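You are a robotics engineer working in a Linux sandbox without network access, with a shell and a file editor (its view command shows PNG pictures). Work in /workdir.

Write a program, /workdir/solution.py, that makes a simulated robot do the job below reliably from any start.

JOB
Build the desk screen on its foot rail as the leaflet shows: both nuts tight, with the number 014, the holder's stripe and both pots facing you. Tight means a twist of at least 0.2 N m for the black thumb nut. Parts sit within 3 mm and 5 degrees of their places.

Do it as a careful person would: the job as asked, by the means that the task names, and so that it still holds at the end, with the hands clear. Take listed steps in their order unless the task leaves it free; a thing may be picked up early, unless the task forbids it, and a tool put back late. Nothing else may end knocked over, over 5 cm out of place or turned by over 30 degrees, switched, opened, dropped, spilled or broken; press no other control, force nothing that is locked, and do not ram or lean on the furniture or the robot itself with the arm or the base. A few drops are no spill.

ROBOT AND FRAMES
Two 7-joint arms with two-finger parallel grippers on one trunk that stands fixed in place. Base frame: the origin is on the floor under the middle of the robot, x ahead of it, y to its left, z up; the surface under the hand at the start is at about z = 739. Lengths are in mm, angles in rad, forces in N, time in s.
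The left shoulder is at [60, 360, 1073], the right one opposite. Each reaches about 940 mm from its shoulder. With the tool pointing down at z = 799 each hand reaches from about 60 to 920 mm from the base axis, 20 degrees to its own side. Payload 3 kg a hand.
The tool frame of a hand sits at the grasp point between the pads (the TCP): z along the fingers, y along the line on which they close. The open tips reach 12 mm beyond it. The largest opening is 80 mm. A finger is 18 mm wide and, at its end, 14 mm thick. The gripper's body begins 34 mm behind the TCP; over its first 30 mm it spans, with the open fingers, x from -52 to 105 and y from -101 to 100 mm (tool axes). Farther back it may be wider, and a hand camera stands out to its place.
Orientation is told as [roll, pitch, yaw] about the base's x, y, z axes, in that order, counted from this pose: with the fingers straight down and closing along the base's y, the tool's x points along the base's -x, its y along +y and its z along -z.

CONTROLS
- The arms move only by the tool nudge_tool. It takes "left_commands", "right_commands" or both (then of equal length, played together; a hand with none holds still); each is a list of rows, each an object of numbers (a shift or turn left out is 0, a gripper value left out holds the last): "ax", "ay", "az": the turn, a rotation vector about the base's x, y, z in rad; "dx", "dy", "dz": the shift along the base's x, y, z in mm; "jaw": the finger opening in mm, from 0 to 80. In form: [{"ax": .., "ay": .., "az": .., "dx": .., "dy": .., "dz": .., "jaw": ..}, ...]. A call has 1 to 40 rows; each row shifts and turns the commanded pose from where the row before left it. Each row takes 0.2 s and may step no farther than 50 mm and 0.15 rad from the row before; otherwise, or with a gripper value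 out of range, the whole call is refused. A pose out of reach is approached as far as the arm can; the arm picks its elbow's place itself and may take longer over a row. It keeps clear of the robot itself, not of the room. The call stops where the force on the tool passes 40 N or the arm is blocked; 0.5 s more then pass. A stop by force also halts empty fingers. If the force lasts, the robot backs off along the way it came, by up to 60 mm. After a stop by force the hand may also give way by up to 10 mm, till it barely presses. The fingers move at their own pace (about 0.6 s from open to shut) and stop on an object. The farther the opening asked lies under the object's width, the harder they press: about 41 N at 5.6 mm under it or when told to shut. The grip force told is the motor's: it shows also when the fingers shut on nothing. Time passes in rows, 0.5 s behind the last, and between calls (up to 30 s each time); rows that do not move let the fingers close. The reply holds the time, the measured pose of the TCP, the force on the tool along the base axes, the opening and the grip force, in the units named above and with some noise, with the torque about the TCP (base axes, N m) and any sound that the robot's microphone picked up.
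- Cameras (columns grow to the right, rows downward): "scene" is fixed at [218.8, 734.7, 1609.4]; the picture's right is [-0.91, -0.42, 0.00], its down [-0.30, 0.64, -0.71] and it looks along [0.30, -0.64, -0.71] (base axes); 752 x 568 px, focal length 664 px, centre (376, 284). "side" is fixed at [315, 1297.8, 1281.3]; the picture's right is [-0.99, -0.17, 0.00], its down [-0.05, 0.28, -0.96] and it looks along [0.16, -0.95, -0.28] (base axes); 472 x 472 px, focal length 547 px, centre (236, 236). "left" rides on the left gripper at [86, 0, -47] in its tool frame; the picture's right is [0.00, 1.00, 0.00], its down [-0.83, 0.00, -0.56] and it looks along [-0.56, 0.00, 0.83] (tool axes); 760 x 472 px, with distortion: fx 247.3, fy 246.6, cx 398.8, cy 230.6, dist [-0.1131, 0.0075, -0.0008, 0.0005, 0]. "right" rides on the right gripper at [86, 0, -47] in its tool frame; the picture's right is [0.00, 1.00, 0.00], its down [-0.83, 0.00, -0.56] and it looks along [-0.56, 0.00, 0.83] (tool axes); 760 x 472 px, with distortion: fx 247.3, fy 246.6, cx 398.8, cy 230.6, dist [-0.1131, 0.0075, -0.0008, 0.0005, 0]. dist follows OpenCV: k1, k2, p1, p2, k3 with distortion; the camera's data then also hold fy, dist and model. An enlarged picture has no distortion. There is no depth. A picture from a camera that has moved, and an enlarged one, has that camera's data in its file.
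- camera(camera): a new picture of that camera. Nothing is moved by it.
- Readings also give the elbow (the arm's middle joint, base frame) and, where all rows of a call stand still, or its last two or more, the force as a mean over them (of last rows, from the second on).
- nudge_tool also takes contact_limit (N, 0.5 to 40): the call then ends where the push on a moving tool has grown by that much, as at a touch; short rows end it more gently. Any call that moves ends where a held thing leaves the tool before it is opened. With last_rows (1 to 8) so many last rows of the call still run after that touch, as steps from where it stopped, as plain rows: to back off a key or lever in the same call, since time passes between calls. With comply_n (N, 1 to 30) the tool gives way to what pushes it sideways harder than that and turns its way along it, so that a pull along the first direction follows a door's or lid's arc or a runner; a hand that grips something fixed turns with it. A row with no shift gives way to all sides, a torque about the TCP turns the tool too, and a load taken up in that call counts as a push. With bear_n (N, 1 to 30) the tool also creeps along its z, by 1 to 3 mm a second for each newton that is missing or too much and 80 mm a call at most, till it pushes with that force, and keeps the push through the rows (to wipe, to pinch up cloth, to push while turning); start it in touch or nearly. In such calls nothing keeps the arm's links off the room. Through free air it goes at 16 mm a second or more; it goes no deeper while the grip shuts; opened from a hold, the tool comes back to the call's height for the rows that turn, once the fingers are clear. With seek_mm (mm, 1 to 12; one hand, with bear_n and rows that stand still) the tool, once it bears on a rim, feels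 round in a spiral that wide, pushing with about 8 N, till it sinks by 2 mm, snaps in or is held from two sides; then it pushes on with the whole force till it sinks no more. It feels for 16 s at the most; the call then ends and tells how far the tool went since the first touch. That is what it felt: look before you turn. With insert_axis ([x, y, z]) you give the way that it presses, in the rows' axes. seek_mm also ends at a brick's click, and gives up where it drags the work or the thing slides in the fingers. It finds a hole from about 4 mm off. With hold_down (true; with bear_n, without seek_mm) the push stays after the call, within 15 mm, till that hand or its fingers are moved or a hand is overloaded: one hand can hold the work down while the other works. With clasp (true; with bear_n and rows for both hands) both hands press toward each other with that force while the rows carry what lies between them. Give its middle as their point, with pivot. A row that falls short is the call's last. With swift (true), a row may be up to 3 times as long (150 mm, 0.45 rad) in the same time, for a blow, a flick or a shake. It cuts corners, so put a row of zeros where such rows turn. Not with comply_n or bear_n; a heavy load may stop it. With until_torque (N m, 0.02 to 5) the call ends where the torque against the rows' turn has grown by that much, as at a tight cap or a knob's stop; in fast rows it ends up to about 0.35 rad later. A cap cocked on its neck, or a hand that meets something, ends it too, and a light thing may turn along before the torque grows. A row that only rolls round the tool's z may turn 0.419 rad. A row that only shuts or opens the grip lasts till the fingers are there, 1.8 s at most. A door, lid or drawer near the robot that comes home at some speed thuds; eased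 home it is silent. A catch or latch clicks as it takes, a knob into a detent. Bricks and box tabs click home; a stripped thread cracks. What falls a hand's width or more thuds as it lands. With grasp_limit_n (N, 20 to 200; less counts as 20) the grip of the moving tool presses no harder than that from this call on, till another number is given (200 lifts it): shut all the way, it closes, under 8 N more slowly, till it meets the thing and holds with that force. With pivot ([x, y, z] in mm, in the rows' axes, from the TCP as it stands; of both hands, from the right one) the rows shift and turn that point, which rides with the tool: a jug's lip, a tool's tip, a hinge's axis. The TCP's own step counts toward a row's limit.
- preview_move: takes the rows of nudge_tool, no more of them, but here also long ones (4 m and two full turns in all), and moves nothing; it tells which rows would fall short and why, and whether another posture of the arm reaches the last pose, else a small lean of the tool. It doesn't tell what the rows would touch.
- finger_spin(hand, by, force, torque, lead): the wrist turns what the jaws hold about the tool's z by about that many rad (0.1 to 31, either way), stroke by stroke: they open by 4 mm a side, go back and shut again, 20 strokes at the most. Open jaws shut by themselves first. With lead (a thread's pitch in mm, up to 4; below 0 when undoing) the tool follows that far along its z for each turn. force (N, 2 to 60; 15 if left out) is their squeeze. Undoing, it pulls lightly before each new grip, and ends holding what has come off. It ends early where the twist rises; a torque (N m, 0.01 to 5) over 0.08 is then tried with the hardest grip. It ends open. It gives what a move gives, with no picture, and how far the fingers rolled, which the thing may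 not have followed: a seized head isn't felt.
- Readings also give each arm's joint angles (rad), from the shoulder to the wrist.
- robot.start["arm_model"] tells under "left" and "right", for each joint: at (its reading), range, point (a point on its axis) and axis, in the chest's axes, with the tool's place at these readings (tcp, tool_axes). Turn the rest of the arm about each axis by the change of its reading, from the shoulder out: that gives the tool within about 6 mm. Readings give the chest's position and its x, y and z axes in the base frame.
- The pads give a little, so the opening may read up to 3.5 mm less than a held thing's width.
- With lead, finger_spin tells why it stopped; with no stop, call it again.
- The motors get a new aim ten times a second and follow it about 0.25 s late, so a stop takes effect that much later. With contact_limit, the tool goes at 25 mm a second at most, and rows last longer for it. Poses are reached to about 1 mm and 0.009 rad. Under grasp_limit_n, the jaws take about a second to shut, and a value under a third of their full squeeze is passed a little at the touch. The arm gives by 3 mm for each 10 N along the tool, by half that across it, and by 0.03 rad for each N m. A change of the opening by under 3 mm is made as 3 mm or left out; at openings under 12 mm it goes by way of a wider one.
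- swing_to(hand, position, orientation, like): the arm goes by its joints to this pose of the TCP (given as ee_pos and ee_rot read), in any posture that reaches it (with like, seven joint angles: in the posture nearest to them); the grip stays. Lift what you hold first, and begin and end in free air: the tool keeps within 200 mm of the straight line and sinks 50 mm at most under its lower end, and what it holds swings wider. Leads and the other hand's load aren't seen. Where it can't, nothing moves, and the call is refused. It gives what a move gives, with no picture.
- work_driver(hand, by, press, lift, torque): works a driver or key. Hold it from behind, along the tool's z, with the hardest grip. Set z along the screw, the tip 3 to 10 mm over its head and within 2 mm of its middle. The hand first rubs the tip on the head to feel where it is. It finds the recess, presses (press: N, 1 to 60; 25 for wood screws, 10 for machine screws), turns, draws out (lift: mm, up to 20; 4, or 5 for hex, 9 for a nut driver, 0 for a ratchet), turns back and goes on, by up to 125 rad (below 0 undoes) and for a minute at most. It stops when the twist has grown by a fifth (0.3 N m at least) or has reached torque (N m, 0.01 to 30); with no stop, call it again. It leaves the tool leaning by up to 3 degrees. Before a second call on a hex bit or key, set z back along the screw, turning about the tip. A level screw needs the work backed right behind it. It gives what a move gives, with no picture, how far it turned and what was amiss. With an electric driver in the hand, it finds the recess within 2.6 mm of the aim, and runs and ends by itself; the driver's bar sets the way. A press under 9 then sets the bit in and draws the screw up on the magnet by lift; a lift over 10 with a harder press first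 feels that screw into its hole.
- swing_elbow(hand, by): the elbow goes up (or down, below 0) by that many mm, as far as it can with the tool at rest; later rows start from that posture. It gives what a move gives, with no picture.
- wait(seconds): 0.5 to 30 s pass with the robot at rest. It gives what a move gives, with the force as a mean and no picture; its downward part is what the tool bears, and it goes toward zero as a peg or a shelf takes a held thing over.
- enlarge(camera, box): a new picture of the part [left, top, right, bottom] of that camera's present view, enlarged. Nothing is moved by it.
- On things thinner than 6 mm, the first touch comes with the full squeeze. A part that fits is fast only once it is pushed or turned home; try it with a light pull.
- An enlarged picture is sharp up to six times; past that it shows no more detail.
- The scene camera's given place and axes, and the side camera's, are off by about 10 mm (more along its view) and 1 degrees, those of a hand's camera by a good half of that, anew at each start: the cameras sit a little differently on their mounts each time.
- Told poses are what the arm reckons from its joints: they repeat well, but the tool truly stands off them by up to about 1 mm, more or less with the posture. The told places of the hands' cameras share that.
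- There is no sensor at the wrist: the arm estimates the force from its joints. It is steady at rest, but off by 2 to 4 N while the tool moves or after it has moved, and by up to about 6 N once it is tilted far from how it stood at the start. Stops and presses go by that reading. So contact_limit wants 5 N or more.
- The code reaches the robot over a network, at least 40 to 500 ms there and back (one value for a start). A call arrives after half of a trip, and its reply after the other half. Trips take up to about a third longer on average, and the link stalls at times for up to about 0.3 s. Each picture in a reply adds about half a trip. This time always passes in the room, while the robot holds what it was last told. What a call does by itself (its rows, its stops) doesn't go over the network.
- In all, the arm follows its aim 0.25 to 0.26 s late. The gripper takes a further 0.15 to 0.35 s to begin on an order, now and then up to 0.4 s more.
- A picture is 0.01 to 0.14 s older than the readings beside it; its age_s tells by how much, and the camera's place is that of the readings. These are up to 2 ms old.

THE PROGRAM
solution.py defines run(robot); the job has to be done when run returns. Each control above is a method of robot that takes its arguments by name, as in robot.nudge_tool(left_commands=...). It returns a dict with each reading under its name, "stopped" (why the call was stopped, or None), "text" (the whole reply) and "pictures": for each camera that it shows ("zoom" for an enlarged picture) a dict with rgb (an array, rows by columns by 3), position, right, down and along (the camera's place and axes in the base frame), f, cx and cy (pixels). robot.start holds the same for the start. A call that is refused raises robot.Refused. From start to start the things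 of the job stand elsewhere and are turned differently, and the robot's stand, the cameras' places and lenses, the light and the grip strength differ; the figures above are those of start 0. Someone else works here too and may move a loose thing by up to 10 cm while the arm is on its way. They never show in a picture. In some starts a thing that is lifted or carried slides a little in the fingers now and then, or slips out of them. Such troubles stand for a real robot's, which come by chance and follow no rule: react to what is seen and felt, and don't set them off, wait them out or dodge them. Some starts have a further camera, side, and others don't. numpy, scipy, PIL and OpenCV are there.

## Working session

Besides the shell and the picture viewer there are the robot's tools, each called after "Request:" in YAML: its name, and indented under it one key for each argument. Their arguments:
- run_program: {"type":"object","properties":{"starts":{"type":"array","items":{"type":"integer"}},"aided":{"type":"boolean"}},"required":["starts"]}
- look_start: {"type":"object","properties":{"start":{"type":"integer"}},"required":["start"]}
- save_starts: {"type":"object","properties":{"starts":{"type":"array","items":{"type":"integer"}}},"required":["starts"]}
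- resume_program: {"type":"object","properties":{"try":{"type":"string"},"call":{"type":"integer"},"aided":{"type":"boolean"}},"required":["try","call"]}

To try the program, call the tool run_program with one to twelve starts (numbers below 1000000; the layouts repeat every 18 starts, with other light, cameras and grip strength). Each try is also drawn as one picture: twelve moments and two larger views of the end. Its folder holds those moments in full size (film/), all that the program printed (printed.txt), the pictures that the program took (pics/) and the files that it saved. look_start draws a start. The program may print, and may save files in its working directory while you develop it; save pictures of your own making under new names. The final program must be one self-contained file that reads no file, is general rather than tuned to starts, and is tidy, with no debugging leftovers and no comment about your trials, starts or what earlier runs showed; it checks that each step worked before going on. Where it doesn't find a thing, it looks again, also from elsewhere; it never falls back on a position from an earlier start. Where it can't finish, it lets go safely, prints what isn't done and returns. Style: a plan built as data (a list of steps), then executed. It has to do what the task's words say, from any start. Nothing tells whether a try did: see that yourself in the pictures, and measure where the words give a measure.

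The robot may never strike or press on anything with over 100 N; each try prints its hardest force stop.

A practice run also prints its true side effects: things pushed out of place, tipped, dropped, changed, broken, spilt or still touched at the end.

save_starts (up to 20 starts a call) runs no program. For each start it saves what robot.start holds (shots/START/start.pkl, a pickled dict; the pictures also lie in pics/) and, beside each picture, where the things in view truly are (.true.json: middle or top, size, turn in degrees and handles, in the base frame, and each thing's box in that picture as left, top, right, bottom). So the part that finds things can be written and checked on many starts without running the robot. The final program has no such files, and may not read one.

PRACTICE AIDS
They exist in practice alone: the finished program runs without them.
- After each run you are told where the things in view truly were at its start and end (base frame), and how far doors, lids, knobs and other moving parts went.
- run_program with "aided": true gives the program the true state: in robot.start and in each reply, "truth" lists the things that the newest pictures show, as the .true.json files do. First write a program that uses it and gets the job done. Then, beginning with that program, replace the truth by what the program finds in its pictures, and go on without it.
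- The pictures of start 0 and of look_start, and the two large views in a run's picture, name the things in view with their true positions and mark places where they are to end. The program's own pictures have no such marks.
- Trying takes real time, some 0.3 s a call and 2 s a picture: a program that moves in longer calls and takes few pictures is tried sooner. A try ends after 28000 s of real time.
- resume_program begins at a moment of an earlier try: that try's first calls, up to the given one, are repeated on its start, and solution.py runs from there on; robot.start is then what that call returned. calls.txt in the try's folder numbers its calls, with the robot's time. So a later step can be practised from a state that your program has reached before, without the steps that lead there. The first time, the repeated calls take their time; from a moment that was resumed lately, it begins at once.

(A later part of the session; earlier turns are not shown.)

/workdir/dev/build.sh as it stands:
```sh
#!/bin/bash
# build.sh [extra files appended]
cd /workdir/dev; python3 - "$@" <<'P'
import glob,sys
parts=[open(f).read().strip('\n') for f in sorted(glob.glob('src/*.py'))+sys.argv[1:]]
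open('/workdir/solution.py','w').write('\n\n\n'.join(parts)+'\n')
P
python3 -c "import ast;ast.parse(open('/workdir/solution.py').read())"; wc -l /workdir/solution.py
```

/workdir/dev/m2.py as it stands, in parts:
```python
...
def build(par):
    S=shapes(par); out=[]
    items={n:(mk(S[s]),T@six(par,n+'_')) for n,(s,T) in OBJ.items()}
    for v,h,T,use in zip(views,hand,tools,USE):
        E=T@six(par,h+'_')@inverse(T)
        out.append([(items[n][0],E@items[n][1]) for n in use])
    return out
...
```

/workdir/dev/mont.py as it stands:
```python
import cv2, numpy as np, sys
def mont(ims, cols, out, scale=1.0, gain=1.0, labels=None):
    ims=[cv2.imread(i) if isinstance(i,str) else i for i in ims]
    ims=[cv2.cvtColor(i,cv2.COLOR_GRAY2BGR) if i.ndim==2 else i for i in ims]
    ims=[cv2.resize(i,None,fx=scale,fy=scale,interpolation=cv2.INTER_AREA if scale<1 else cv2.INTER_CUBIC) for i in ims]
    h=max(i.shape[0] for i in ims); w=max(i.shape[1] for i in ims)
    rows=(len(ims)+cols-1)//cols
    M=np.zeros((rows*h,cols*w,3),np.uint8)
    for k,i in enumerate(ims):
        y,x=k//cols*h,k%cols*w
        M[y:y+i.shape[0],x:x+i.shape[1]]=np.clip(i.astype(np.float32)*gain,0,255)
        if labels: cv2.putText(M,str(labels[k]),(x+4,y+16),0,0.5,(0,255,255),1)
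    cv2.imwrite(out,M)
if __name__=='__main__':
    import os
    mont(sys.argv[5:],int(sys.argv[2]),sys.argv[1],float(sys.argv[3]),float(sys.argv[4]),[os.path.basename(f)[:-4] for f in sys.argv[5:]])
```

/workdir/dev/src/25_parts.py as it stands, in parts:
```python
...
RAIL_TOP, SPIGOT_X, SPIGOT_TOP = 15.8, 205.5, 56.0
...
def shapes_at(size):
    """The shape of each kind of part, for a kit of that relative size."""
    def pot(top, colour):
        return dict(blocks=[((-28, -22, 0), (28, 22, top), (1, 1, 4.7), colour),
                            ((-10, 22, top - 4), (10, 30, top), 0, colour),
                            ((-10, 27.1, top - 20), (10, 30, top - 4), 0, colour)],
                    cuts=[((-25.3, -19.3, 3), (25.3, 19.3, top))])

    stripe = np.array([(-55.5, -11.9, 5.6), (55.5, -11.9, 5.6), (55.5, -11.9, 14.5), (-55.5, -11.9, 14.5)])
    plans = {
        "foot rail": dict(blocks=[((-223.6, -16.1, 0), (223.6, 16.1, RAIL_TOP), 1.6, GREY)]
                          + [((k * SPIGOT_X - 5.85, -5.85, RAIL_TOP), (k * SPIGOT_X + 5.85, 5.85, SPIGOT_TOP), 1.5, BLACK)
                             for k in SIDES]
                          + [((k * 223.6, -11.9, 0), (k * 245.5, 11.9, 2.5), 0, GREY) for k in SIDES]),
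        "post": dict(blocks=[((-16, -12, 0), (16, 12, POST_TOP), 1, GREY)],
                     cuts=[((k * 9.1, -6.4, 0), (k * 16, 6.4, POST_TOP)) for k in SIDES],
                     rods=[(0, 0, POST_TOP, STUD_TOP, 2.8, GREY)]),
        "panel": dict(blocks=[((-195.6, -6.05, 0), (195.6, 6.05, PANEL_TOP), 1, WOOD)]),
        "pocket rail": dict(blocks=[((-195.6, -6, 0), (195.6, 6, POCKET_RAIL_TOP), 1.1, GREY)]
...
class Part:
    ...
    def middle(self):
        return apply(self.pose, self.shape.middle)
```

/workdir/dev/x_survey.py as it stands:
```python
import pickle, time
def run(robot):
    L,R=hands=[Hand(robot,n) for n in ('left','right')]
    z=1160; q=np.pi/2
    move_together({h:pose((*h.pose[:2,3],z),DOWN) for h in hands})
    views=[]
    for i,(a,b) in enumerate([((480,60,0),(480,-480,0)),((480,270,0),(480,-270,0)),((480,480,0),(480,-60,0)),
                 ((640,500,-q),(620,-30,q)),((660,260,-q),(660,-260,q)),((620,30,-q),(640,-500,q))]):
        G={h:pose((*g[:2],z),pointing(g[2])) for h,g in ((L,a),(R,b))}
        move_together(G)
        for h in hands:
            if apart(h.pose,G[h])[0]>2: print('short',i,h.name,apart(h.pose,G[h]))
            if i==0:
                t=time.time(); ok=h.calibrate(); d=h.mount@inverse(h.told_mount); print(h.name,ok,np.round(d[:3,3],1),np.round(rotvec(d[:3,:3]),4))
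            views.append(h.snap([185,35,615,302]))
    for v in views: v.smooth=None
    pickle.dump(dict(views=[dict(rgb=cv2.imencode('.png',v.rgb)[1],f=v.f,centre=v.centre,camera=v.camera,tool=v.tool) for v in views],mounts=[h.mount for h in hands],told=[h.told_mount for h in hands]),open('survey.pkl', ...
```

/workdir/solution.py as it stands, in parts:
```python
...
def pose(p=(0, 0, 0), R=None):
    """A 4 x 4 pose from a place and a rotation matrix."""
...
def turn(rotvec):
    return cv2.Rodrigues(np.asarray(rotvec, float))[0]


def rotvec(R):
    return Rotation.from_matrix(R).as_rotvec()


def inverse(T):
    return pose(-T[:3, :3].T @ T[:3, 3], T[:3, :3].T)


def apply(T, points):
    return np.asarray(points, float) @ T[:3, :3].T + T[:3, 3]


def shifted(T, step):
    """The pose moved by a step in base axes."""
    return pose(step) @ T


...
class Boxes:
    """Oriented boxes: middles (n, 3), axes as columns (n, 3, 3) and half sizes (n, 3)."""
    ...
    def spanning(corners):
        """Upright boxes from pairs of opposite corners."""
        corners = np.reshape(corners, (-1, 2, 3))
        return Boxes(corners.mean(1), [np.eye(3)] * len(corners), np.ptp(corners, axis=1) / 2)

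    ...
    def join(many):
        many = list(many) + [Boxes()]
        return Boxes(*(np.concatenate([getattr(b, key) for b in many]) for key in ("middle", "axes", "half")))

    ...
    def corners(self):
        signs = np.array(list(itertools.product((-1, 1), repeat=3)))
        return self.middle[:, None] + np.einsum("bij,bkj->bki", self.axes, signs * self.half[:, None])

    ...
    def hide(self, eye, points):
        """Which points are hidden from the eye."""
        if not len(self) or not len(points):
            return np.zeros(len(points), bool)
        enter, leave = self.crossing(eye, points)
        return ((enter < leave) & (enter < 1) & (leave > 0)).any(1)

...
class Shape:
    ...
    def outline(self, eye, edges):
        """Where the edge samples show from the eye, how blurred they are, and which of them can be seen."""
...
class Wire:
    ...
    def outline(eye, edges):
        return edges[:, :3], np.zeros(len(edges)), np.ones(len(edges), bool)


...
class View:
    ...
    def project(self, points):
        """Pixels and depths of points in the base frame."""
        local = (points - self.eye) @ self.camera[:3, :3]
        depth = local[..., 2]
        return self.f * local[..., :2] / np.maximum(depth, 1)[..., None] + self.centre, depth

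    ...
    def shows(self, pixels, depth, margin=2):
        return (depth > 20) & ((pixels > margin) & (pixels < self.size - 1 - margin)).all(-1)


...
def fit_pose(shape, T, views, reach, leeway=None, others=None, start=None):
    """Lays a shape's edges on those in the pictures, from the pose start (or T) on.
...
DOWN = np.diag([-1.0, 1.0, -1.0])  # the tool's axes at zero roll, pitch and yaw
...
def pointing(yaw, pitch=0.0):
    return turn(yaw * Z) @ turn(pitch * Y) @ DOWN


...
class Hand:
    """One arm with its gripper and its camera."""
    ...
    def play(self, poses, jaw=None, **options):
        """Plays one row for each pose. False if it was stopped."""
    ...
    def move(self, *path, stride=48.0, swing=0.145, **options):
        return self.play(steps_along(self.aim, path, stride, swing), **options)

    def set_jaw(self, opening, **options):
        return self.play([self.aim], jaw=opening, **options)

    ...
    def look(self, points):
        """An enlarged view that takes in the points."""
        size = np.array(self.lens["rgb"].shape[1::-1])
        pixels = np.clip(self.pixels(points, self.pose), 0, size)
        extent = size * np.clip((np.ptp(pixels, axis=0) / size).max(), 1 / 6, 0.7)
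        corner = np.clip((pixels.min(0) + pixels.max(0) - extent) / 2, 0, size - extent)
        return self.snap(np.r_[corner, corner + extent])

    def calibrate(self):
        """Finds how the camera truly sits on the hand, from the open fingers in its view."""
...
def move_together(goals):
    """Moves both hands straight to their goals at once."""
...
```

Request:
run_program:
  starts: [0,1,2,3,5,6,7,8,9]

```text
start 0: the program ran to its end; ended at 25 s after 23 calls; force stops 0; side effects: none; picture: runs/010_start0/film.png
truly, at the start (base frame, mm): grooved post middle [614.0, -480.0, 871.0], turned 180.0 degrees; grooved post middle [644.0, -410.0, 871.0], turned 63.0 degrees; cloth panel middle [607.0, 304.0, 798.0], turned 0.0 degrees; cloth panel middle [607.0, 229.0, 798.0], turned 0.0 degrees; pocket rail middle [448.0, -55.0, 755.0], turned -101.0 degrees; green pen cup middle [424.0, -415.0, 779.0], turned 70.0 degrees; orange clip caddy middle [717.0, -234.0, 759.0], turned -57.0 degrees; top rail middle [394.0, -66.0, 747.0], turned -101.0 degrees; blue number holder middle [487.0, -142.0, 752.0], turned -76.0 degrees; figure zero tile middle [349.0, 71.0, 771.0], turned -104.0 degrees; figure one tile middle [334.0, 9.0, 771.0], turned -104.0 degrees; figure four tile middle [366.0, 138.0, 771.0], turned -104.0 degrees; black thumb nut middle [456.0, -264.0, 748.0], turned -9.0 degrees; black thumb nut middle [606.0, -591.0, 748.0], turned 126.0 degrees; post board middle [534.0, -477.0, 755.0], turned -102.0 degrees; holder rest middle [309.0, -172.0, 761.0], turned -102.0 degrees
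truly, at the end (base frame, mm): grooved post middle [614.0, -480.0, 871.0], turned 180.0 degrees; grooved post middle [644.0, -410.0, 871.0], turned 63.0 degrees; cloth panel middle [607.0, 304.0, 798.0], turned 0.0 degrees; cloth panel middle [607.0, 229.0, 798.0], turned 0.0 degrees; pocket rail middle [448.0, -55.0, 755.0], turned -101.0 degrees; green pen cup middle [424.0, -415.0, 779.0], turned 70.0 degrees; orange clip caddy middle [717.0, -234.0, 759.0], turned -57.0 degrees; top rail middle [394.0, -66.0, 747.0], turned -101.0 degrees; blue number holder middle [487.0, -142.0, 752.0], turned -76.0 degrees; figure zero tile middle [349.0, 71.0, 771.0], turned -104.0 degrees; figure one tile middle [334.0, 9.0, 771.0], turned -104.0 degrees; figure four tile middle [366.0, 138.0, 771.0], turned -104.0 degrees; black thumb nut middle [456.0, -264.0, 748.0], turned -9.0 degrees; black thumb nut middle [606.0, -591.0, 748.0], turned 126.0 degrees; post board middle [534.0, -477.0, 755.0], turned -102.0 degrees
left True [0.9 7.7 3.3] [0.0001 0.0008 0.0026]
right True [ 4.5  0.4 -1.3] [ 0.0049  0.0022 -0.006 ]

start 1: the program ran to its end; ended at 22 s after 23 calls; force stops 0; side effects: none; picture: runs/010_start1/film.png
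truly, at the start (base frame, mm): grooved post middle [591.0, -45.0, 868.0], turned -119.0 degrees; grooved post middle [750.0, -389.0, 881.0], turned 3.0 degrees; cloth panel middle [687.0, 422.0, 799.0], turned 3.0 degrees; cloth panel middle [690.0, 351.0, 799.0], turned 3.0 degrees; pocket rail middle [540.0, 20.0, 758.0], turned -100.0 degrees; green pen cup middle [354.0, -418.0, 781.0], turned -63.0 degrees; orange clip caddy middle [522.0, -466.0, 762.0], turned 128.0 degrees; top rail middle [491.0, 59.0, 750.0], turned -96.0 degrees; blue number holder middle [598.0, 58.0, 756.0], turned -94.0 degrees; figure zero tile middle [431.0, 194.0, 773.0], turned -104.0 degrees; figure one tile middle [417.0, 135.0, 773.0], turned -104.0 degrees; figure four tile middle [447.0, 258.0, 773.0], turned -104.0 degrees; black thumb nut middle [483.0, -224.0, 751.0], turned 74.0 degrees; black thumb nut middle [360.0, -253.0, 751.0], turned 64.0 degrees; tile stand middle [431.0, 194.0, 750.0], turned -104.0 degrees; post board middle [721.0, -391.0, 758.0], turned -78.0 degrees
truly, at the end (base frame, mm): grooved post middle [591.0, -45.0, 868.0], turned -119.0 degrees; grooved post middle [750.0, -389.0, 881.0], turned 3.0 degrees; cloth panel middle [687.0, 422.0, 799.0], turned 3.0 degrees; cloth panel middle [690.0, 351.0, 799.0], turned 3.0 degrees; pocket rail middle [540.0, 20.0, 758.0], turned -100.0 degrees; green pen cup middle [354.0, -418.0, 781.0], turned -63.0 degrees; orange clip caddy middle [522.0, -466.0, 762.0], turned 128.0 degrees; top rail middle [491.0, 59.0, 750.0], turned -96.0 degrees; blue number holder middle [598.0, 58.0, 756.0], turned -94.0 degrees; figure zero tile middle [431.0, 194.0, 773.0], turned -104.0 degrees; figure one tile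 middle [417.0, 135.0, 773.0], turned -104.0 degrees; figure four tile middle [447.0, 258.0, 773.0], turned -104.0 degrees; black thumb nut middle [483.0, -224.0, 751.0], turned 74.0 degrees; black thumb nut middle [360.0, -253.0, 751.0], turned 64.0 degrees; post board middle [721.0, -391.0, 758.0], turned -78.0 degrees
left True [ 4.7  5.3 -4.7] [-0.0011  0.0041 -0.0042]
right True [ 5.3 -0.9 -0.6] [-0.0019  0.0084  0.0047]

start 2: the program ran to its end; ended at 25 s after 23 calls; force stops 0; side effects: none; picture: runs/010_start2/film.png
truly, at the start (base frame, mm): grooved post middle [568.0, -117.0, 854.0], turned -146.0 degrees; grooved post middle [614.0, -224.0, 751.0], turned -66.0 degrees; cloth panel middle [513.0, 416.0, 791.0], turned 28.0 degrees; cloth panel middle [544.0, 359.0, 791.0], turned 28.0 degrees; pocket rail middle [498.0, 16.0, 753.0], turned -80.0 degrees; green pen cup middle [708.0, -36.0, 774.0], turned 167.0 degrees; orange clip caddy middle [622.0, -397.0, 757.0], turned 65.0 degrees; top rail middle [442.0, 24.0, 746.0], turned -81.0 degrees; blue number holder middle [555.0, 72.0, 751.0], turned -96.0 degrees; figure zero tile middle [351.0, 146.0, 767.0], turned -72.0 degrees; figure one tile middle [368.0, 93.0, 767.0], turned -72.0 degrees; figure four tile middle [333.0, 203.0, 767.0], turned -72.0 degrees; black thumb nut middle [499.0, -259.0, 747.0], turned -103.0 degrees; black thumb nut middle [507.0, -366.0, 747.0], turned -88.0 degrees; tile stand middle [351.0, 146.0, 747.0], turned -72.0 degrees; post board middle [789.0, -184.0, 753.0], turned -57.0 degrees
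truly, at the end (base frame, mm): grooved post middle [568.0, -117.0, 854.0], turned -146.0 degrees; grooved post middle [614.0, -224.0, 751.0], turned -66.0 degrees; cloth panel middle [513.0, 416.0, 791.0], turned 28.0 degrees; cloth panel middle [544.0, 359.0, 791.0], turned 28.0 degrees; pocket rail middle [498.0, 16.0, 753.0], turned -80.0 degrees; green pen cup middle [708.0, -36.0, 774.0], turned 167.0 degrees; orange clip caddy middle [622.0, -397.0, 757.0], turned 65.0 degrees; top rail middle [442.0, 24.0, 746.0], turned -81.0 degrees; blue number holder middle [555.0, 72.0, 751.0], turned -96.0 degrees; figure zero tile middle [351.0, 146.0, 767.0], turned -72.0 degrees; figure one tile middle [368.0, 93.0, 767.0], turned -72.0 degrees; figure four tile middle [333.0, 203.0, 767.0], turned -72.0 degrees; black thumb nut middle [499.0, -259.0, 747.0], turned -103.0 degrees; black thumb nut middle [507.0, -366.0, 747.0], turned -88.0 degrees
left True [1.9 1.5 7.3] [-0.0087  0.0127  0.0024]
right True [-7.9 -2.7  8. ] [-0.003  -0.0018 -0.0014]

start 3: the program ran to its end; ended at 23 s after 23 calls; force stops 0; side effects: none; picture: runs/010_start3/film.png
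truly, at the start (base frame, mm): grooved post middle [668.0, -6.0, 778.0], turned 10.0 degrees; grooved post middle [744.0, 39.0, 869.0], turned 127.0 degrees; cloth panel middle [534.0, 555.0, 795.0], turned 24.0 degrees; cloth panel middle [564.0, 486.0, 795.0], turned 24.0 degrees; pocket rail middle [564.0, 150.0, 752.0], turned -78.0 degrees; green pen cup middle [608.0, -213.0, 776.0], turned 27.0 degrees; orange clip caddy middle [494.0, -161.0, 756.0], turned 75.0 degrees; top rail middle [493.0, 147.0, 743.0], turned -80.0 degrees; blue number holder middle [637.0, 13.0, 749.0], turned 115.0 degrees; figure zero tile middle [414.0, 233.0, 768.0], turned -81.0 degrees; figure one tile middle [424.0, 169.0, 768.0], turned -81.0 degrees; figure four tile middle [403.0, 302.0, 768.0], turned -81.0 degrees; black thumb nut middle [613.0, -331.0, 744.0], turned 167.0 degrees; black thumb nut middle [641.0, -132.0, 744.0], turned -31.0 degrees; tile stand middle [414.0, 233.0, 744.0], turned -81.0 degrees; holder rest middle [455.0, 8.0, 744.0], turned -80.0 degrees
truly, at the end (base frame, mm): grooved post middle [668.0, -6.0, 778.0], turned 10.0 degrees; grooved post middle [744.0, 39.0, 869.0], turned 127.0 degrees; cloth panel middle [534.0, 555.0, 795.0], turned 24.0 degrees; cloth panel middle [564.0, 486.0, 795.0], turned 24.0 degrees; pocket rail middle [564.0, 150.0, 752.0], turned -78.0 degrees; green pen cup middle [608.0, -213.0, 776.0], turned 27.0 degrees; orange clip caddy middle [494.0, -161.0, 756.0], turned 75.0 degrees; top rail middle [493.0, 147.0, 743.0], turned -80.0 degrees; blue number holder middle [637.0, 13.0, 749.0], turned 115.0 degrees; figure zero tile middle [414.0, 233.0, 768.0], turned -81.0 degrees; figure one tile middle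 [424.0, 169.0, 768.0], turned -81.0 degrees; figure four tile middle [403.0, 302.0, 768.0], turned -81.0 degrees; black thumb nut middle [613.0, -331.0, 744.0], turned 167.0 degrees; black thumb nut middle [641.0, -132.0, 744.0], turned -31.0 degrees; holder rest middle [455.0, 8.0, 744.0], turned -80.0 degrees
left True [ 4.9 -3.6 -4.8] [ 0.0003 -0.0053 -0.0056]
right True [  4.   -0.4 -10. ] [ 0.0061  0.0106 -0.    ]

start 5: the program ran to its end; ended at 21 s after 23 calls; force stops 0; side effects: none; picture: runs/010_start5/film.png
truly, at the start (base frame, mm): grooved post middle [744.0, 19.0, 874.0], turned -26.0 degrees; grooved post middle [480.0, -280.0, 874.0], turned -91.0 degrees; cloth panel middle [526.0, 590.0, 801.0], turned 8.0 degrees; cloth panel middle [537.0, 516.0, 801.0], turned 8.0 degrees; pocket rail middle [467.0, 179.0, 758.0], turned -88.0 degrees; green pen cup middle [547.0, -31.0, 782.0], turned 13.0 degrees; orange clip caddy middle [674.0, -318.0, 762.0], turned -124.0 degrees; top rail middle [407.0, 161.0, 749.0], turned -87.0 degrees; blue number holder middle [608.0, 113.0, 761.0], turned -20.0 degrees; figure zero tile middle [326.0, 260.0, 774.0], turned -84.0 degrees; figure one tile middle [332.0, 197.0, 774.0], turned -84.0 degrees; figure four tile middle [319.0, 329.0, 774.0], turned -84.0 degrees; black thumb nut middle [502.0, -166.0, 750.0], turned 180.0 degrees; black thumb nut middle [377.0, -301.0, 750.0], turned -152.0 degrees; post board middle [688.0, -66.0, 758.0], turned -100.0 degrees; holder rest middle [353.0, 21.0, 750.0], turned -86.0 degrees
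truly, at the end (base frame, mm): grooved post middle [744.0, 19.0, 874.0], turned -26.0 degrees; grooved post middle [480.0, -280.0, 874.0], turned -91.0 degrees; cloth panel middle [526.0, 590.0, 801.0], turned 8.0 degrees; cloth panel middle [537.0, 516.0, 801.0], turned 8.0 degrees; pocket rail middle [467.0, 179.0, 758.0], turned -88.0 degrees; green pen cup middle [547.0, -31.0, 782.0], turned 13.0 degrees; orange clip caddy middle [674.0, -318.0, 762.0], turned -124.0 degrees; top rail middle [407.0, 161.0, 749.0], turned -87.0 degrees; blue number holder middle [608.0, 113.0, 761.0], turned -20.0 degrees; figure zero tile middle [326.0, 260.0, 774.0], turned -84.0 degrees; figure one tile middle [332.0, 197.0, 774.0], turned -84.0 degrees; figure four tile middle [319.0, 329.0, 774.0], turned -84.0 degrees; black thumb nut middle [502.0, -166.0, 750.0], turned 180.0 degrees; black thumb nut middle [377.0, -301.0, 750.0], turned -152.0 degrees; post board middle [688.0, -66.0, 758.0], turned -100.0 degrees
left True [0.1 2.7 0.5] [-0.0085  0.0067  0.0007]
right True [-8.2 -4.5  3.6] [ 0.0055  0.0038 -0.0005]

start 6: the program ran to its end; ended at 19 s after 23 calls; force stops 0; side effects: none; picture: runs/010_start6/film.png
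truly, at the start (base frame, mm): grooved post middle [352.0, -284.0, 863.0], turned -7.0 degrees; grooved post middle [443.0, -450.0, 863.0], turned 128.0 degrees; cloth panel middle [538.0, 380.0, 798.0], turned -27.0 degrees; cloth panel middle [508.0, 321.0, 798.0], turned -27.0 degrees; pocket rail middle [493.0, -4.0, 760.0], turned 71.0 degrees; green pen cup middle [720.0, -88.0, 781.0], turned 112.0 degrees; orange clip caddy middle [593.0, -140.0, 763.0], turned 158.0 degrees; top rail middle [383.0, -21.0, 752.0], turned -92.0 degrees; blue number holder middle [447.0, -277.0, 758.0], turned -66.0 degrees; figure zero tile middle [321.0, 87.0, 774.0], turned -88.0 degrees; figure one tile middle [322.0, 30.0, 774.0], turned -88.0 degrees; figure four tile middle [319.0, 149.0, 774.0], turned -88.0 degrees; black thumb nut middle [479.0, -389.0, 753.0], turned -5.0 degrees; black thumb nut middle [378.0, -466.0, 753.0], turned 84.0 degrees; post board middle [567.0, -364.0, 760.0], turned -96.0 degrees; desk screen leaflet middle [871.0, 262.0, 883.0], turned -96.0 degrees
truly, at the end (base frame, mm): grooved post middle [352.0, -284.0, 863.0], turned -7.0 degrees; grooved post middle [443.0, -450.0, 863.0], turned 128.0 degrees; cloth panel middle [538.0, 380.0, 798.0], turned -27.0 degrees; cloth panel middle [508.0, 321.0, 798.0], turned -27.0 degrees; pocket rail middle [493.0, -4.0, 760.0], turned 71.0 degrees; green pen cup middle [720.0, -88.0, 781.0], turned 112.0 degrees; orange clip caddy middle [593.0, -140.0, 763.0], turned 158.0 degrees; top rail middle [383.0, -21.0, 752.0], turned -92.0 degrees; blue number holder middle [447.0, -277.0, 758.0], turned -66.0 degrees; figure zero tile middle [321.0, 87.0, 774.0], turned -88.0 degrees; figure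 one tile middle [322.0, 30.0, 774.0], turned -88.0 degrees; figure four tile middle [319.0, 149.0, 774.0], turned -88.0 degrees; black thumb nut middle [479.0, -389.0, 753.0], turned -5.0 degrees; black thumb nut middle [378.0, -466.0, 753.0], turned 84.0 degrees; post board middle [567.0, -364.0, 760.0], turned -96.0 degrees
left True [-1.7  0.8  4.6] [ 0.0058  0.0087 -0.0054]
right True [ 0.5 -3.5 -2.1] [0.0047 0.004  0.0045]

start 7: the program ran to its end; ended at 21 s after 23 calls; force stops 0; side effects: none; picture: runs/010_start7/film.png
truly, at the start (base frame, mm): grooved post middle [668.0, -155.0, 865.0], turned 157.0 degrees; grooved post middle [469.0, -454.0, 865.0], turned 123.0 degrees; cloth panel middle [440.0, 449.0, 792.0], turned 14.0 degrees; cloth panel middle [458.0, 377.0, 792.0], turned 14.0 degrees; pocket rail middle [471.0, 62.0, 749.0], turned -77.0 degrees; green pen cup middle [671.0, -42.0, 773.0], turned 46.0 degrees; orange clip caddy middle [808.0, -96.0, 754.0], turned -142.0 degrees; top rail middle [395.0, -14.0, 741.0], turned -80.0 degrees; blue number holder middle [364.0, -183.0, 753.0], turned -83.0 degrees; figure zero tile middle [306.0, 93.0, 765.0], turned -84.0 degrees; figure one tile middle [313.0, 29.0, 765.0], turned -84.0 degrees; figure four tile middle [298.0, 161.0, 765.0], turned -84.0 degrees; black thumb nut middle [521.0, -180.0, 742.0], turned 79.0 degrees; black thumb nut middle [642.0, -459.0, 742.0], turned 162.0 degrees; desk screen leaflet middle [784.0, 419.0, 866.0], turned -81.0 degrees; panel stand middle [449.0, 413.0, 750.0], turned -76.0 degrees
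truly, at the end (base frame, mm): grooved post middle [668.0, -155.0, 865.0], turned 157.0 degrees; grooved post middle [469.0, -454.0, 865.0], turned 123.0 degrees; cloth panel middle [440.0, 449.0, 792.0], turned 14.0 degrees; cloth panel middle [458.0, 377.0, 792.0], turned 14.0 degrees; pocket rail middle [471.0, 62.0, 749.0], turned -77.0 degrees; green pen cup middle [671.0, -42.0, 773.0], turned 46.0 degrees; orange clip caddy middle [808.0, -96.0, 754.0], turned -142.0 degrees; top rail middle [395.0, -14.0, 741.0], turned -80.0 degrees; blue number holder middle [364.0, -183.0, 753.0], turned -83.0 degrees; figure zero tile middle [306.0, 93.0, 765.0], turned -84.0 degrees; figure one tile middle [313.0, 29.0, 765.0], turned -84.0 degrees; figure four tile middle [298.0, 161.0, 765.0], turned -84.0 degrees; black thumb nut middle [521.0, -180.0, 742.0], turned 79.0 degrees; black thumb nut middle [642.0, -459.0, 742.0], turned 162.0 degrees
left True [-5.1 -0.1  0.2] [ 0.002   0.0002 -0.0035]
right True [-5.3  5.2  5.9] [-0.0157  0.0056  0.0016]

start 8: the program ran to its end; ended at 31 s after 23 calls; force stops 0; side effects: none; picture: runs/010_start8/film.png
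truly, at the start (base frame, mm): grooved post middle [528.0, -131.0, 871.0], turned 175.0 degrees; grooved post middle [610.0, -328.0, 871.0], turned 56.0 degrees; cloth panel middle [659.0, 442.0, 803.0], turned 2.0 degrees; cloth panel middle [661.0, 372.0, 803.0], turned 2.0 degrees; pocket rail middle [762.0, -14.0, 763.0], turned -111.0 degrees; green pen cup middle [814.0, -312.0, 786.0], turned 111.0 degrees; orange clip caddy middle [579.0, -21.0, 767.0], turned -104.0 degrees; top rail middle [513.0, 81.0, 755.0], turned -96.0 degrees; blue number holder middle [652.0, 130.0, 762.0], turned -106.0 degrees; figure zero tile middle [475.0, 232.0, 778.0], turned -94.0 degrees; figure one tile middle [471.0, 173.0, 778.0], turned -94.0 degrees; figure four tile middle [479.0, 296.0, 778.0], turned -94.0 degrees; black thumb nut middle [530.0, -303.0, 756.0], turned 163.0 degrees; black thumb nut middle [440.0, -152.0, 756.0], turned -156.0 degrees; tile stand middle [475.0, 232.0, 756.0], turned -94.0 degrees; holder rest middle [439.0, -22.0, 756.0], turned -96.0 degrees
truly, at the end (base frame, mm): grooved post middle [528.0, -131.0, 871.0], turned 175.0 degrees; grooved post middle [610.0, -328.0, 871.0], turned 56.0 degrees; cloth panel middle [659.0, 442.0, 803.0], turned 2.0 degrees; cloth panel middle [661.0, 372.0, 803.0], turned 2.0 degrees; pocket rail middle [762.0, -14.0, 763.0], turned -111.0 degrees; green pen cup middle [814.0, -312.0, 786.0], turned 111.0 degrees; orange clip caddy middle [579.0, -21.0, 767.0], turned -104.0 degrees; top rail middle [513.0, 81.0, 755.0], turned -96.0 degrees; blue number holder middle [652.0, 130.0, 762.0], turned -106.0 degrees; figure zero tile middle [475.0, 232.0, 778.0], turned -94.0 degrees; figure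 one tile middle [471.0, 173.0, 778.0], turned -94.0 degrees; figure four tile middle [479.0, 296.0, 778.0], turned -94.0 degrees; black thumb nut middle [530.0, -303.0, 756.0], turned 163.0 degrees; black thumb nut middle [440.0, -152.0, 756.0], turned -156.0 degrees; holder rest middle [439.0, -22.0, 756.0], turned -96.0 degrees
left True [ 0.4 -5.  -2.4] [-0.0097 -0.0027  0.0015]
right True [-0.8  2.9  4.3] [0.0035 0.001  0.0025]

start 9: the program ran to its end; ended at 22 s after 23 calls; force stops 0; side effects: none; picture: runs/010_start9/film.png
truly, at the start (base frame, mm): grooved post middle [564.0, -303.0, 870.0], turned -89.0 degrees; grooved post middle [685.0, -196.0, 870.0], turned -24.0 degrees; cloth panel middle [515.0, 560.0, 802.0], turned 20.0 degrees; cloth panel middle [539.0, 495.0, 802.0], turned 20.0 degrees; pocket rail middle [579.0, 2.0, 762.0], turned 98.0 degrees; green pen cup middle [721.0, 116.0, 784.0], turned 96.0 degrees; orange clip caddy middle [860.0, -287.0, 766.0], turned 155.0 degrees; top rail middle [483.0, 166.0, 754.0], turned -82.0 degrees; blue number holder middle [423.0, 45.0, 765.0], turned -90.0 degrees; figure zero tile middle [370.0, 291.0, 777.0], turned -67.0 degrees; figure one tile middle [393.0, 236.0, 777.0], turned -67.0 degrees; figure four tile middle [345.0, 351.0, 777.0], turned -67.0 degrees; black thumb nut middle [654.0, -269.0, 755.0], turned -80.0 degrees; black thumb nut middle [444.0, -82.0, 755.0], turned 75.0 degrees; post board middle [739.0, -160.0, 762.0], turned -79.0 degrees; tile stand middle [370.0, 291.0, 754.0], turned -67.0 degrees
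truly, at the end (base frame, mm): grooved post middle [564.0, -303.0, 870.0], turned -89.0 degrees; grooved post middle [685.0, -196.0, 870.0], turned -24.0 degrees; cloth panel middle [515.0, 560.0, 802.0], turned 20.0 degrees; cloth panel middle [539.0, 495.0, 802.0], turned 20.0 degrees; pocket rail middle [579.0, 2.0, 762.0], turned 98.0 degrees; green pen cup middle [721.0, 116.0, 784.0], turned 96.0 degrees; orange clip caddy middle [860.0, -287.0, 766.0], turned 155.0 degrees; top rail middle [483.0, 166.0, 754.0], turned -82.0 degrees; blue number holder middle [423.0, 45.0, 765.0], turned -90.0 degrees; figure zero tile middle [370.0, 291.0, 777.0], turned -67.0 degrees; figure one tile middle [393.0, 236.0, 777.0], turned -67.0 degrees; figure four tile middle [345.0, 351.0, 777.0], turned -67.0 degrees; black thumb nut middle [654.0, -269.0, 755.0], turned -80.0 degrees; black thumb nut middle [444.0, -82.0, 755.0], turned 75.0 degrees
left True [-5.1 -2.7  8.1] [ 0.0038 -0.0005 -0.0058]
right True [-1.8 -5.2  0.5] [-0.0026  0.0077 -0.0013]
```

```bash
cd /workdir/dev
cat > x_common.py <<'E'
import pickle, time, os
np.set_printoptions(precision=2,suppress=True,linewidth=200)
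def at(x,y,z,yaw): return pose([x,y,z],turn([0,0,np.radians(yaw)]))
SH=shapes_at(1.0)
def from_truth(kind,x,y,z,yaw): return Part(kind,kind,SH[kind],at(x,y,z,yaw)@pose(-SH[kind].hull.middle[0]))
def world4():
    P=dict(foot=Part('foot','foot rail',SH['foot rail'],at(590.5,-75.8,746,-97.07)),
      post1=from_truth('post',587,-538,870,-87),post2=from_truth('post',442,-432,870,161),
      panel1=from_truth('panel',600,225,801.5,-10),panel2=from_truth('panel',612,294,801.5,-10),
      pocket=from_truth('pocket rail',515,-35,761,-107),top=from_truth('top rail',397,-99,753,-97),
      holder=from_truth('holder',325,-150,764,-99),t0=from_truth('tile 0',357,83,776,-104),t1=from_truth('tile 1',342,25,776,-104),t4=from_truth('tile 4',372,147,776,-104),
      nut1=from_truth('nut',678,-340,754,0),nut2=from_truth('nut',735,-252,754,0),cup=from_truth('cup',316,-464,783.5,-46),caddy=from_truth('caddy',785,-410,765,-131))
    return P
def delta(A,B):
    D=inverse(A)@B; return np.r_[D[:3,3],rotvec(D[:3,:3])*1000]
_n=[0]
def overlay(views,parts,tag):
    for v in views:
        im=np.clip(v.rgb[...,::-1]*1.4,0,255).astype(np.uint8).copy()
        for k,p in enumerate(parts):
            q,_,seen=p.shape.outline(apply(inverse(p.pose),v.eye),p.shape.edges); Q=apply(p.pose,q[seen]); Q=Q[~v.screens.hide(v.eye,Q)]
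            px,d=v.project(Q)
            for u,w in px[v.shows(px,d)]: cv2.circle(im,(int(u*16),int(w*16)),8,[(0,0,255),(255,0,255),(255,255,0)][k%3],-1,cv2.LINE_AA,4)
        cv2.imwrite('o%02d_%s.jpg'%(_n[0],tag),im); _n[0]+=1
def refit(P,part,views,reach=4,leeway=(5,5,1,.003,.003,.05),tag=None):
    others=Boxes.join([p.shape.opaque.at(p.pose) for p in P.values() if p is not part])
    f=fit_pose(part.shape,part.pose,views,reach,leeway,others)
    print('  fit',part.name,'sup %.2f'%f.support,f.samples,delta(part.pose,f.pose),'sd',np.sqrt(np.diag(f.doubt))*[1,1,1,1e3,1e3,1e3])
    part.pose=f.pose
    if tag: overlay(views,[part],tag)
    return f
def grip_pose(p,yaw=0.,pitch=0.): return pose(p,pointing(yaw,pitch))
def box_pts(T,lo,hi): return apply(T,Boxes.spanning([lo,hi]).corners()[0])
def up(T,z): T=T.copy(); T[2,3]=z; return T
def say(h,tag): print(tag,h.name,'stop',h.stopped,'F',h.force,'M',h.torque,'w',h.width,'p',h.pose[:3,3])
def still(h,n=1): h.play([h.aim]*n)
E
cat > x1.py <<'E'
def run(robot):
    L,R=hands=[Hand(robot,n) for n in ('left','right')]
    P=world4(); foot=P['foot']
    move_together({L:pose((480,300,1160),DOWN),R:pose((480,-300,1160),DOWN)})
    for h in hands: h.calibrate()
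    for name,k in (('post1',1),('post2',-1)):
        post=P[name]; h=R
        G=grip_pose((0,0,217),0)
        cands=[post.pose@pose(R=turn(a*Z))@G for a in (0,np.pi)]
        a=np.argmax([-(c[1,0])*-1*-1 if 0 else c[1,0]*-1 for c in cands])
        T=min(cands,key=lambda c:abs(rotvec(c[:3,:3]@DOWN)[2]-0.8)); g=inverse(post.pose)@T
        h.move(up(h.aim,1100),up(T,1100),T@pose((0,0,-60)),jaw=50); still(h)
        v=h.look(box_pts(post.pose,(-30,-30,0),(30,30,255)))
        refit(P,post,[v],tag='pre')
        T=post.pose@g; h.move(T@pose((0,0,-60)),T,stride=20); h.set_jaw(0); say(h,'grip')
        g=inverse(post.pose)@h.pose
        h.move(shifted(h.aim,75*Z),stride=20)
        goal=foot.pose@pose((k*SPIGOT_X,0,RAIL_TOP))
        goal=min([goal@pose(R=turn(a*Z)) for a in (0,np.pi)],key=lambda c:abs(rotvec((c@g)[:3,:3]@DOWN)[2]-0.8))
        hover=shifted(goal@g,50*Z)
        h.move(up(hover@pose((-35,0,0)),1100),hover@pose((-35,0,0))); still(h)
        post.pose=h.pose@inverse(g)
        v=h.look(np.r_[box_pts(goal,(-30,-30,0),(30,30,50)),box_pts(post.pose,(-20,-20,0),(20,20,30))])
        v2=h.look(box_pts(post.pose,(-25,-25,0),(25,25,250)))
        post.pose=h.pose@inverse(g)
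        refit(P,post,[v,v2],leeway=(2,.3,2,.003,.03,.005),tag='held'); g=inverse(post.pose)@h.pose
        old=foot.pose; refit(P,foot,[v],leeway=(2,2,.3,.001,.001,.001),tag='foot'); goal=foot.pose@inverse(old)@goal
        h.move(shifted(goal@g,44*Z),stride=10); still(h)
        v=h.look(box_pts(goal,(-30,-30,0),(30,30,70))); post.pose=h.pose@inverse(g); print('off',delta(goal,post.pose)); overlay([v],[post,foot],'hover')
        h.move(shifted(goal@g,25*Z),stride=2,contact_limit=6); say(h,'down'); print('off',delta(goal,h.pose@inverse(g)))
        v=h.look(box_pts(goal,(-30,-30,0),(30,30,70))); post.pose=h.pose@inverse(g); overlay([v],[post,foot],'touch')
        if h.stopped:
            h.play([h.aim]*2,bear_n=10,seek_mm=4); print(h.text[:400]); print('off',delta(goal,h.pose@inverse(g)))
        else:
            h.move(shifted(goal@g,-3*Z),stride=3,contact_limit=12); say(h,'home'); print('off',delta(goal,h.pose@inverse(g)))
        h.set_jaw(50); h.move(shifted(h.aim,70*Z)); post.pose=goal; still(h)
        v=h.look(box_pts(post.pose,(-30,-30,0),(30,30,255))); refit(P,post,[v],leeway=(2,2,2,.01,.01,.03),tag='done')
E
./build.sh x_common.py x1.py
```

```text
744 /workdir/solution.py
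```

Request:
run_program:
  starts: [4]

```text
start 4: the program ran to its end; ended at 66 s after 45 calls; force stops 0; side effects: none; picture: runs/011_start4/film.png
truly, at the start (base frame, mm): grooved post middle [442.0, -432.0, 870.0], turned 161.0 degrees; grooved post middle [587.0, -538.0, 870.0], turned -87.0 degrees; cloth panel middle [612.0, 294.0, 802.0], turned -10.0 degrees; cloth panel middle [600.0, 225.0, 802.0], turned -10.0 degrees; pocket rail middle [515.0, -35.0, 761.0], turned -107.0 degrees; green pen cup middle [316.0, -464.0, 783.0], turned -46.0 degrees; orange clip caddy middle [785.0, -410.0, 765.0], turned -131.0 degrees; top rail middle [397.0, -99.0, 753.0], turned -97.0 degrees; blue number holder middle [325.0, -150.0, 764.0], turned -99.0 degrees; figure zero tile middle [357.0, 83.0, 776.0], turned -104.0 degrees; figure one tile middle [342.0, 25.0, 776.0], turned -104.0 degrees; figure four tile middle [372.0, 147.0, 776.0], turned -104.0 degrees; black thumb nut middle [678.0, -340.0, 754.0], turned -63.0 degrees; black thumb nut middle [735.0, -252.0, 754.0], turned -68.0 degrees; post board middle [591.0, -439.0, 761.0], turned -97.0 degrees; tile stand middle [357.0, 83.0, 753.0], turned -104.0 degrees
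truly, at the end (base frame, mm): grooved post middle [615.0, 128.0, 886.0], turned -97.0 degrees; grooved post middle [565.0, -280.0, 886.0], turned -97.0 degrees; cloth panel middle [612.0, 294.0, 802.0], turned -10.0 degrees; cloth panel middle [600.0, 225.0, 802.0], turned -10.0 degrees; pocket rail middle [515.0, -35.0, 761.0], turned -107.0 degrees; green pen cup middle [316.0, -464.0, 783.0], turned -46.0 degrees; orange clip caddy middle [785.0, -410.0, 765.0], turned -131.0 degrees; top rail middle [397.0, -99.0, 753.0], turned -97.0 degrees; blue number holder middle [325.0, -150.0, 764.0], turned -99.0 degrees; figure zero tile middle [357.0, 83.0, 776.0], turned -104.0 degrees; figure one tile middle [342.0, 25.0, 776.0], turned -104.0 degrees; figure four tile middle [372.0, 147.0, 776.0], turned -104.0 degrees; black thumb nut middle [678.0, -340.0, 754.0], turned -63.0 degrees; black thumb nut middle [735.0, -252.0, 754.0], turned -68.0 degrees; panel stand middle [606.0, 259.0, 762.0], turned -100.0 degrees; tile stand middle [357.0, 83.0, 753.0], turned -104.0 degrees
  fit post sup 0.63 217 [ 0.49  0.49 -1.01  0.56 -2.38 -3.07] sd [0.29 0.14 0.47 1.21 1.89 7.88]
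grip right stop None F [-1.2 -1.7 -0.3] M [ 0.2  -0.05  0.  ] w 23.8 p [ 586.8 -538.   962.3]
  fit post sup 0.64 458 [-0.5   0.04  0.3   2.5   0.93 -0.41] sd [0.25 0.07 0.3  0.61 2.17 4.52]
  fit foot sup 0.85 172 [ 0.61 -0.49 -0.03 -0.04  0.05  0.11] sd [0.15 0.19 0.29 0.97 0.97 0.93]
off [-1.2  -0.75 43.66  1.53  0.54  2.43]
down right stop None F [ 1.1 -0.1 -2. ] M [-0.01  0.05  0.11] w 23.8 p [ 564.2 -279.7 1003.8]
off [-0.95  0.19 25.03  3.1   0.5   2.17]
home right stop None F [ 0.2 -0.4  2.4] M [ 0.03  0.18 -0.04] w 23.8 p [ 564.5 -280.   978.2]
off [-0.69  0.09 -0.57  1.1   0.5   2.16]
  fit post sup 0.58 206 [ 0.13 -0.18 -1.1  -1.67 -5.64  2.78] sd [0.33 0.16 0.58 1.46 3.01 7.89]
  fit post sup 0.65 220 [-0.25 -0.06 -0.65 -1.06 -1.05 10.52] sd [0.31 0.14 0.45 1.19 2.03 7.92]
grip right stop None F [ 0.5 -0.3 -1.1] M [0.23 0.26 0.  ] w 24.0 p [ 442.  -431.1  962.4]
  fit post sup 0.64 455 [ 0.24  0.2   0.38  5.59  2.17 -0.99] sd [0.24 0.07 0.3  0.63 2.13 4.51]
  fit foot sup 0.75 163 [ 0.21 -0.24 -0.07 -0.04 -0.28  0.33] sd [0.13 0.21 0.29 0.98 0.98 0.95]
off [-0.33 -1.42 43.54  0.06 -4.09 -1.01]
down right stop None F [-0.7 -0.1 -1.5] M [ 0.12 -0.04 -0.02] w 24.0 p [ 614.6  128.6 1003.7]
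off [-0.77 -0.31 25.38  0.6  -1.65 -1.92]
home right stop None F [-0.7 -0.7  3.7] M [0.02 0.05 0.04] w 24.0 p [615.  128.7 978.5]
off [-0.49  0.29  0.18  1.6  -3.65 -1.92]
  fit post sup 0.71 213 [ 0.21 -0.62  0.16 -1.34 -2.08 -3.73] sd [0.29 0.14 0.54 1.33 2.46 7.27]
```

```bash
cd /workdir; ls runs/011_start4; python3 dev/mont.py tmp/a.png 3 0.6 1 runs/011_start4/o0[0-6]*.jpg runs/011_start4/o1[01]*.jpg
```

```text
calls.txt
film
film.png
o00_pre.jpg
o01_held.jpg
o02_held.jpg
o03_foot.jpg
o04_hover.jpg
o05_touch.jpg
o06_done.jpg
o07_pre.jpg
o08_held.jpg
o09_held.jpg
o10_foot.jpg
o11_hover.jpg
o12_touch.jpg
o13_done.jpg
pics
printed.txt
solution.py
```

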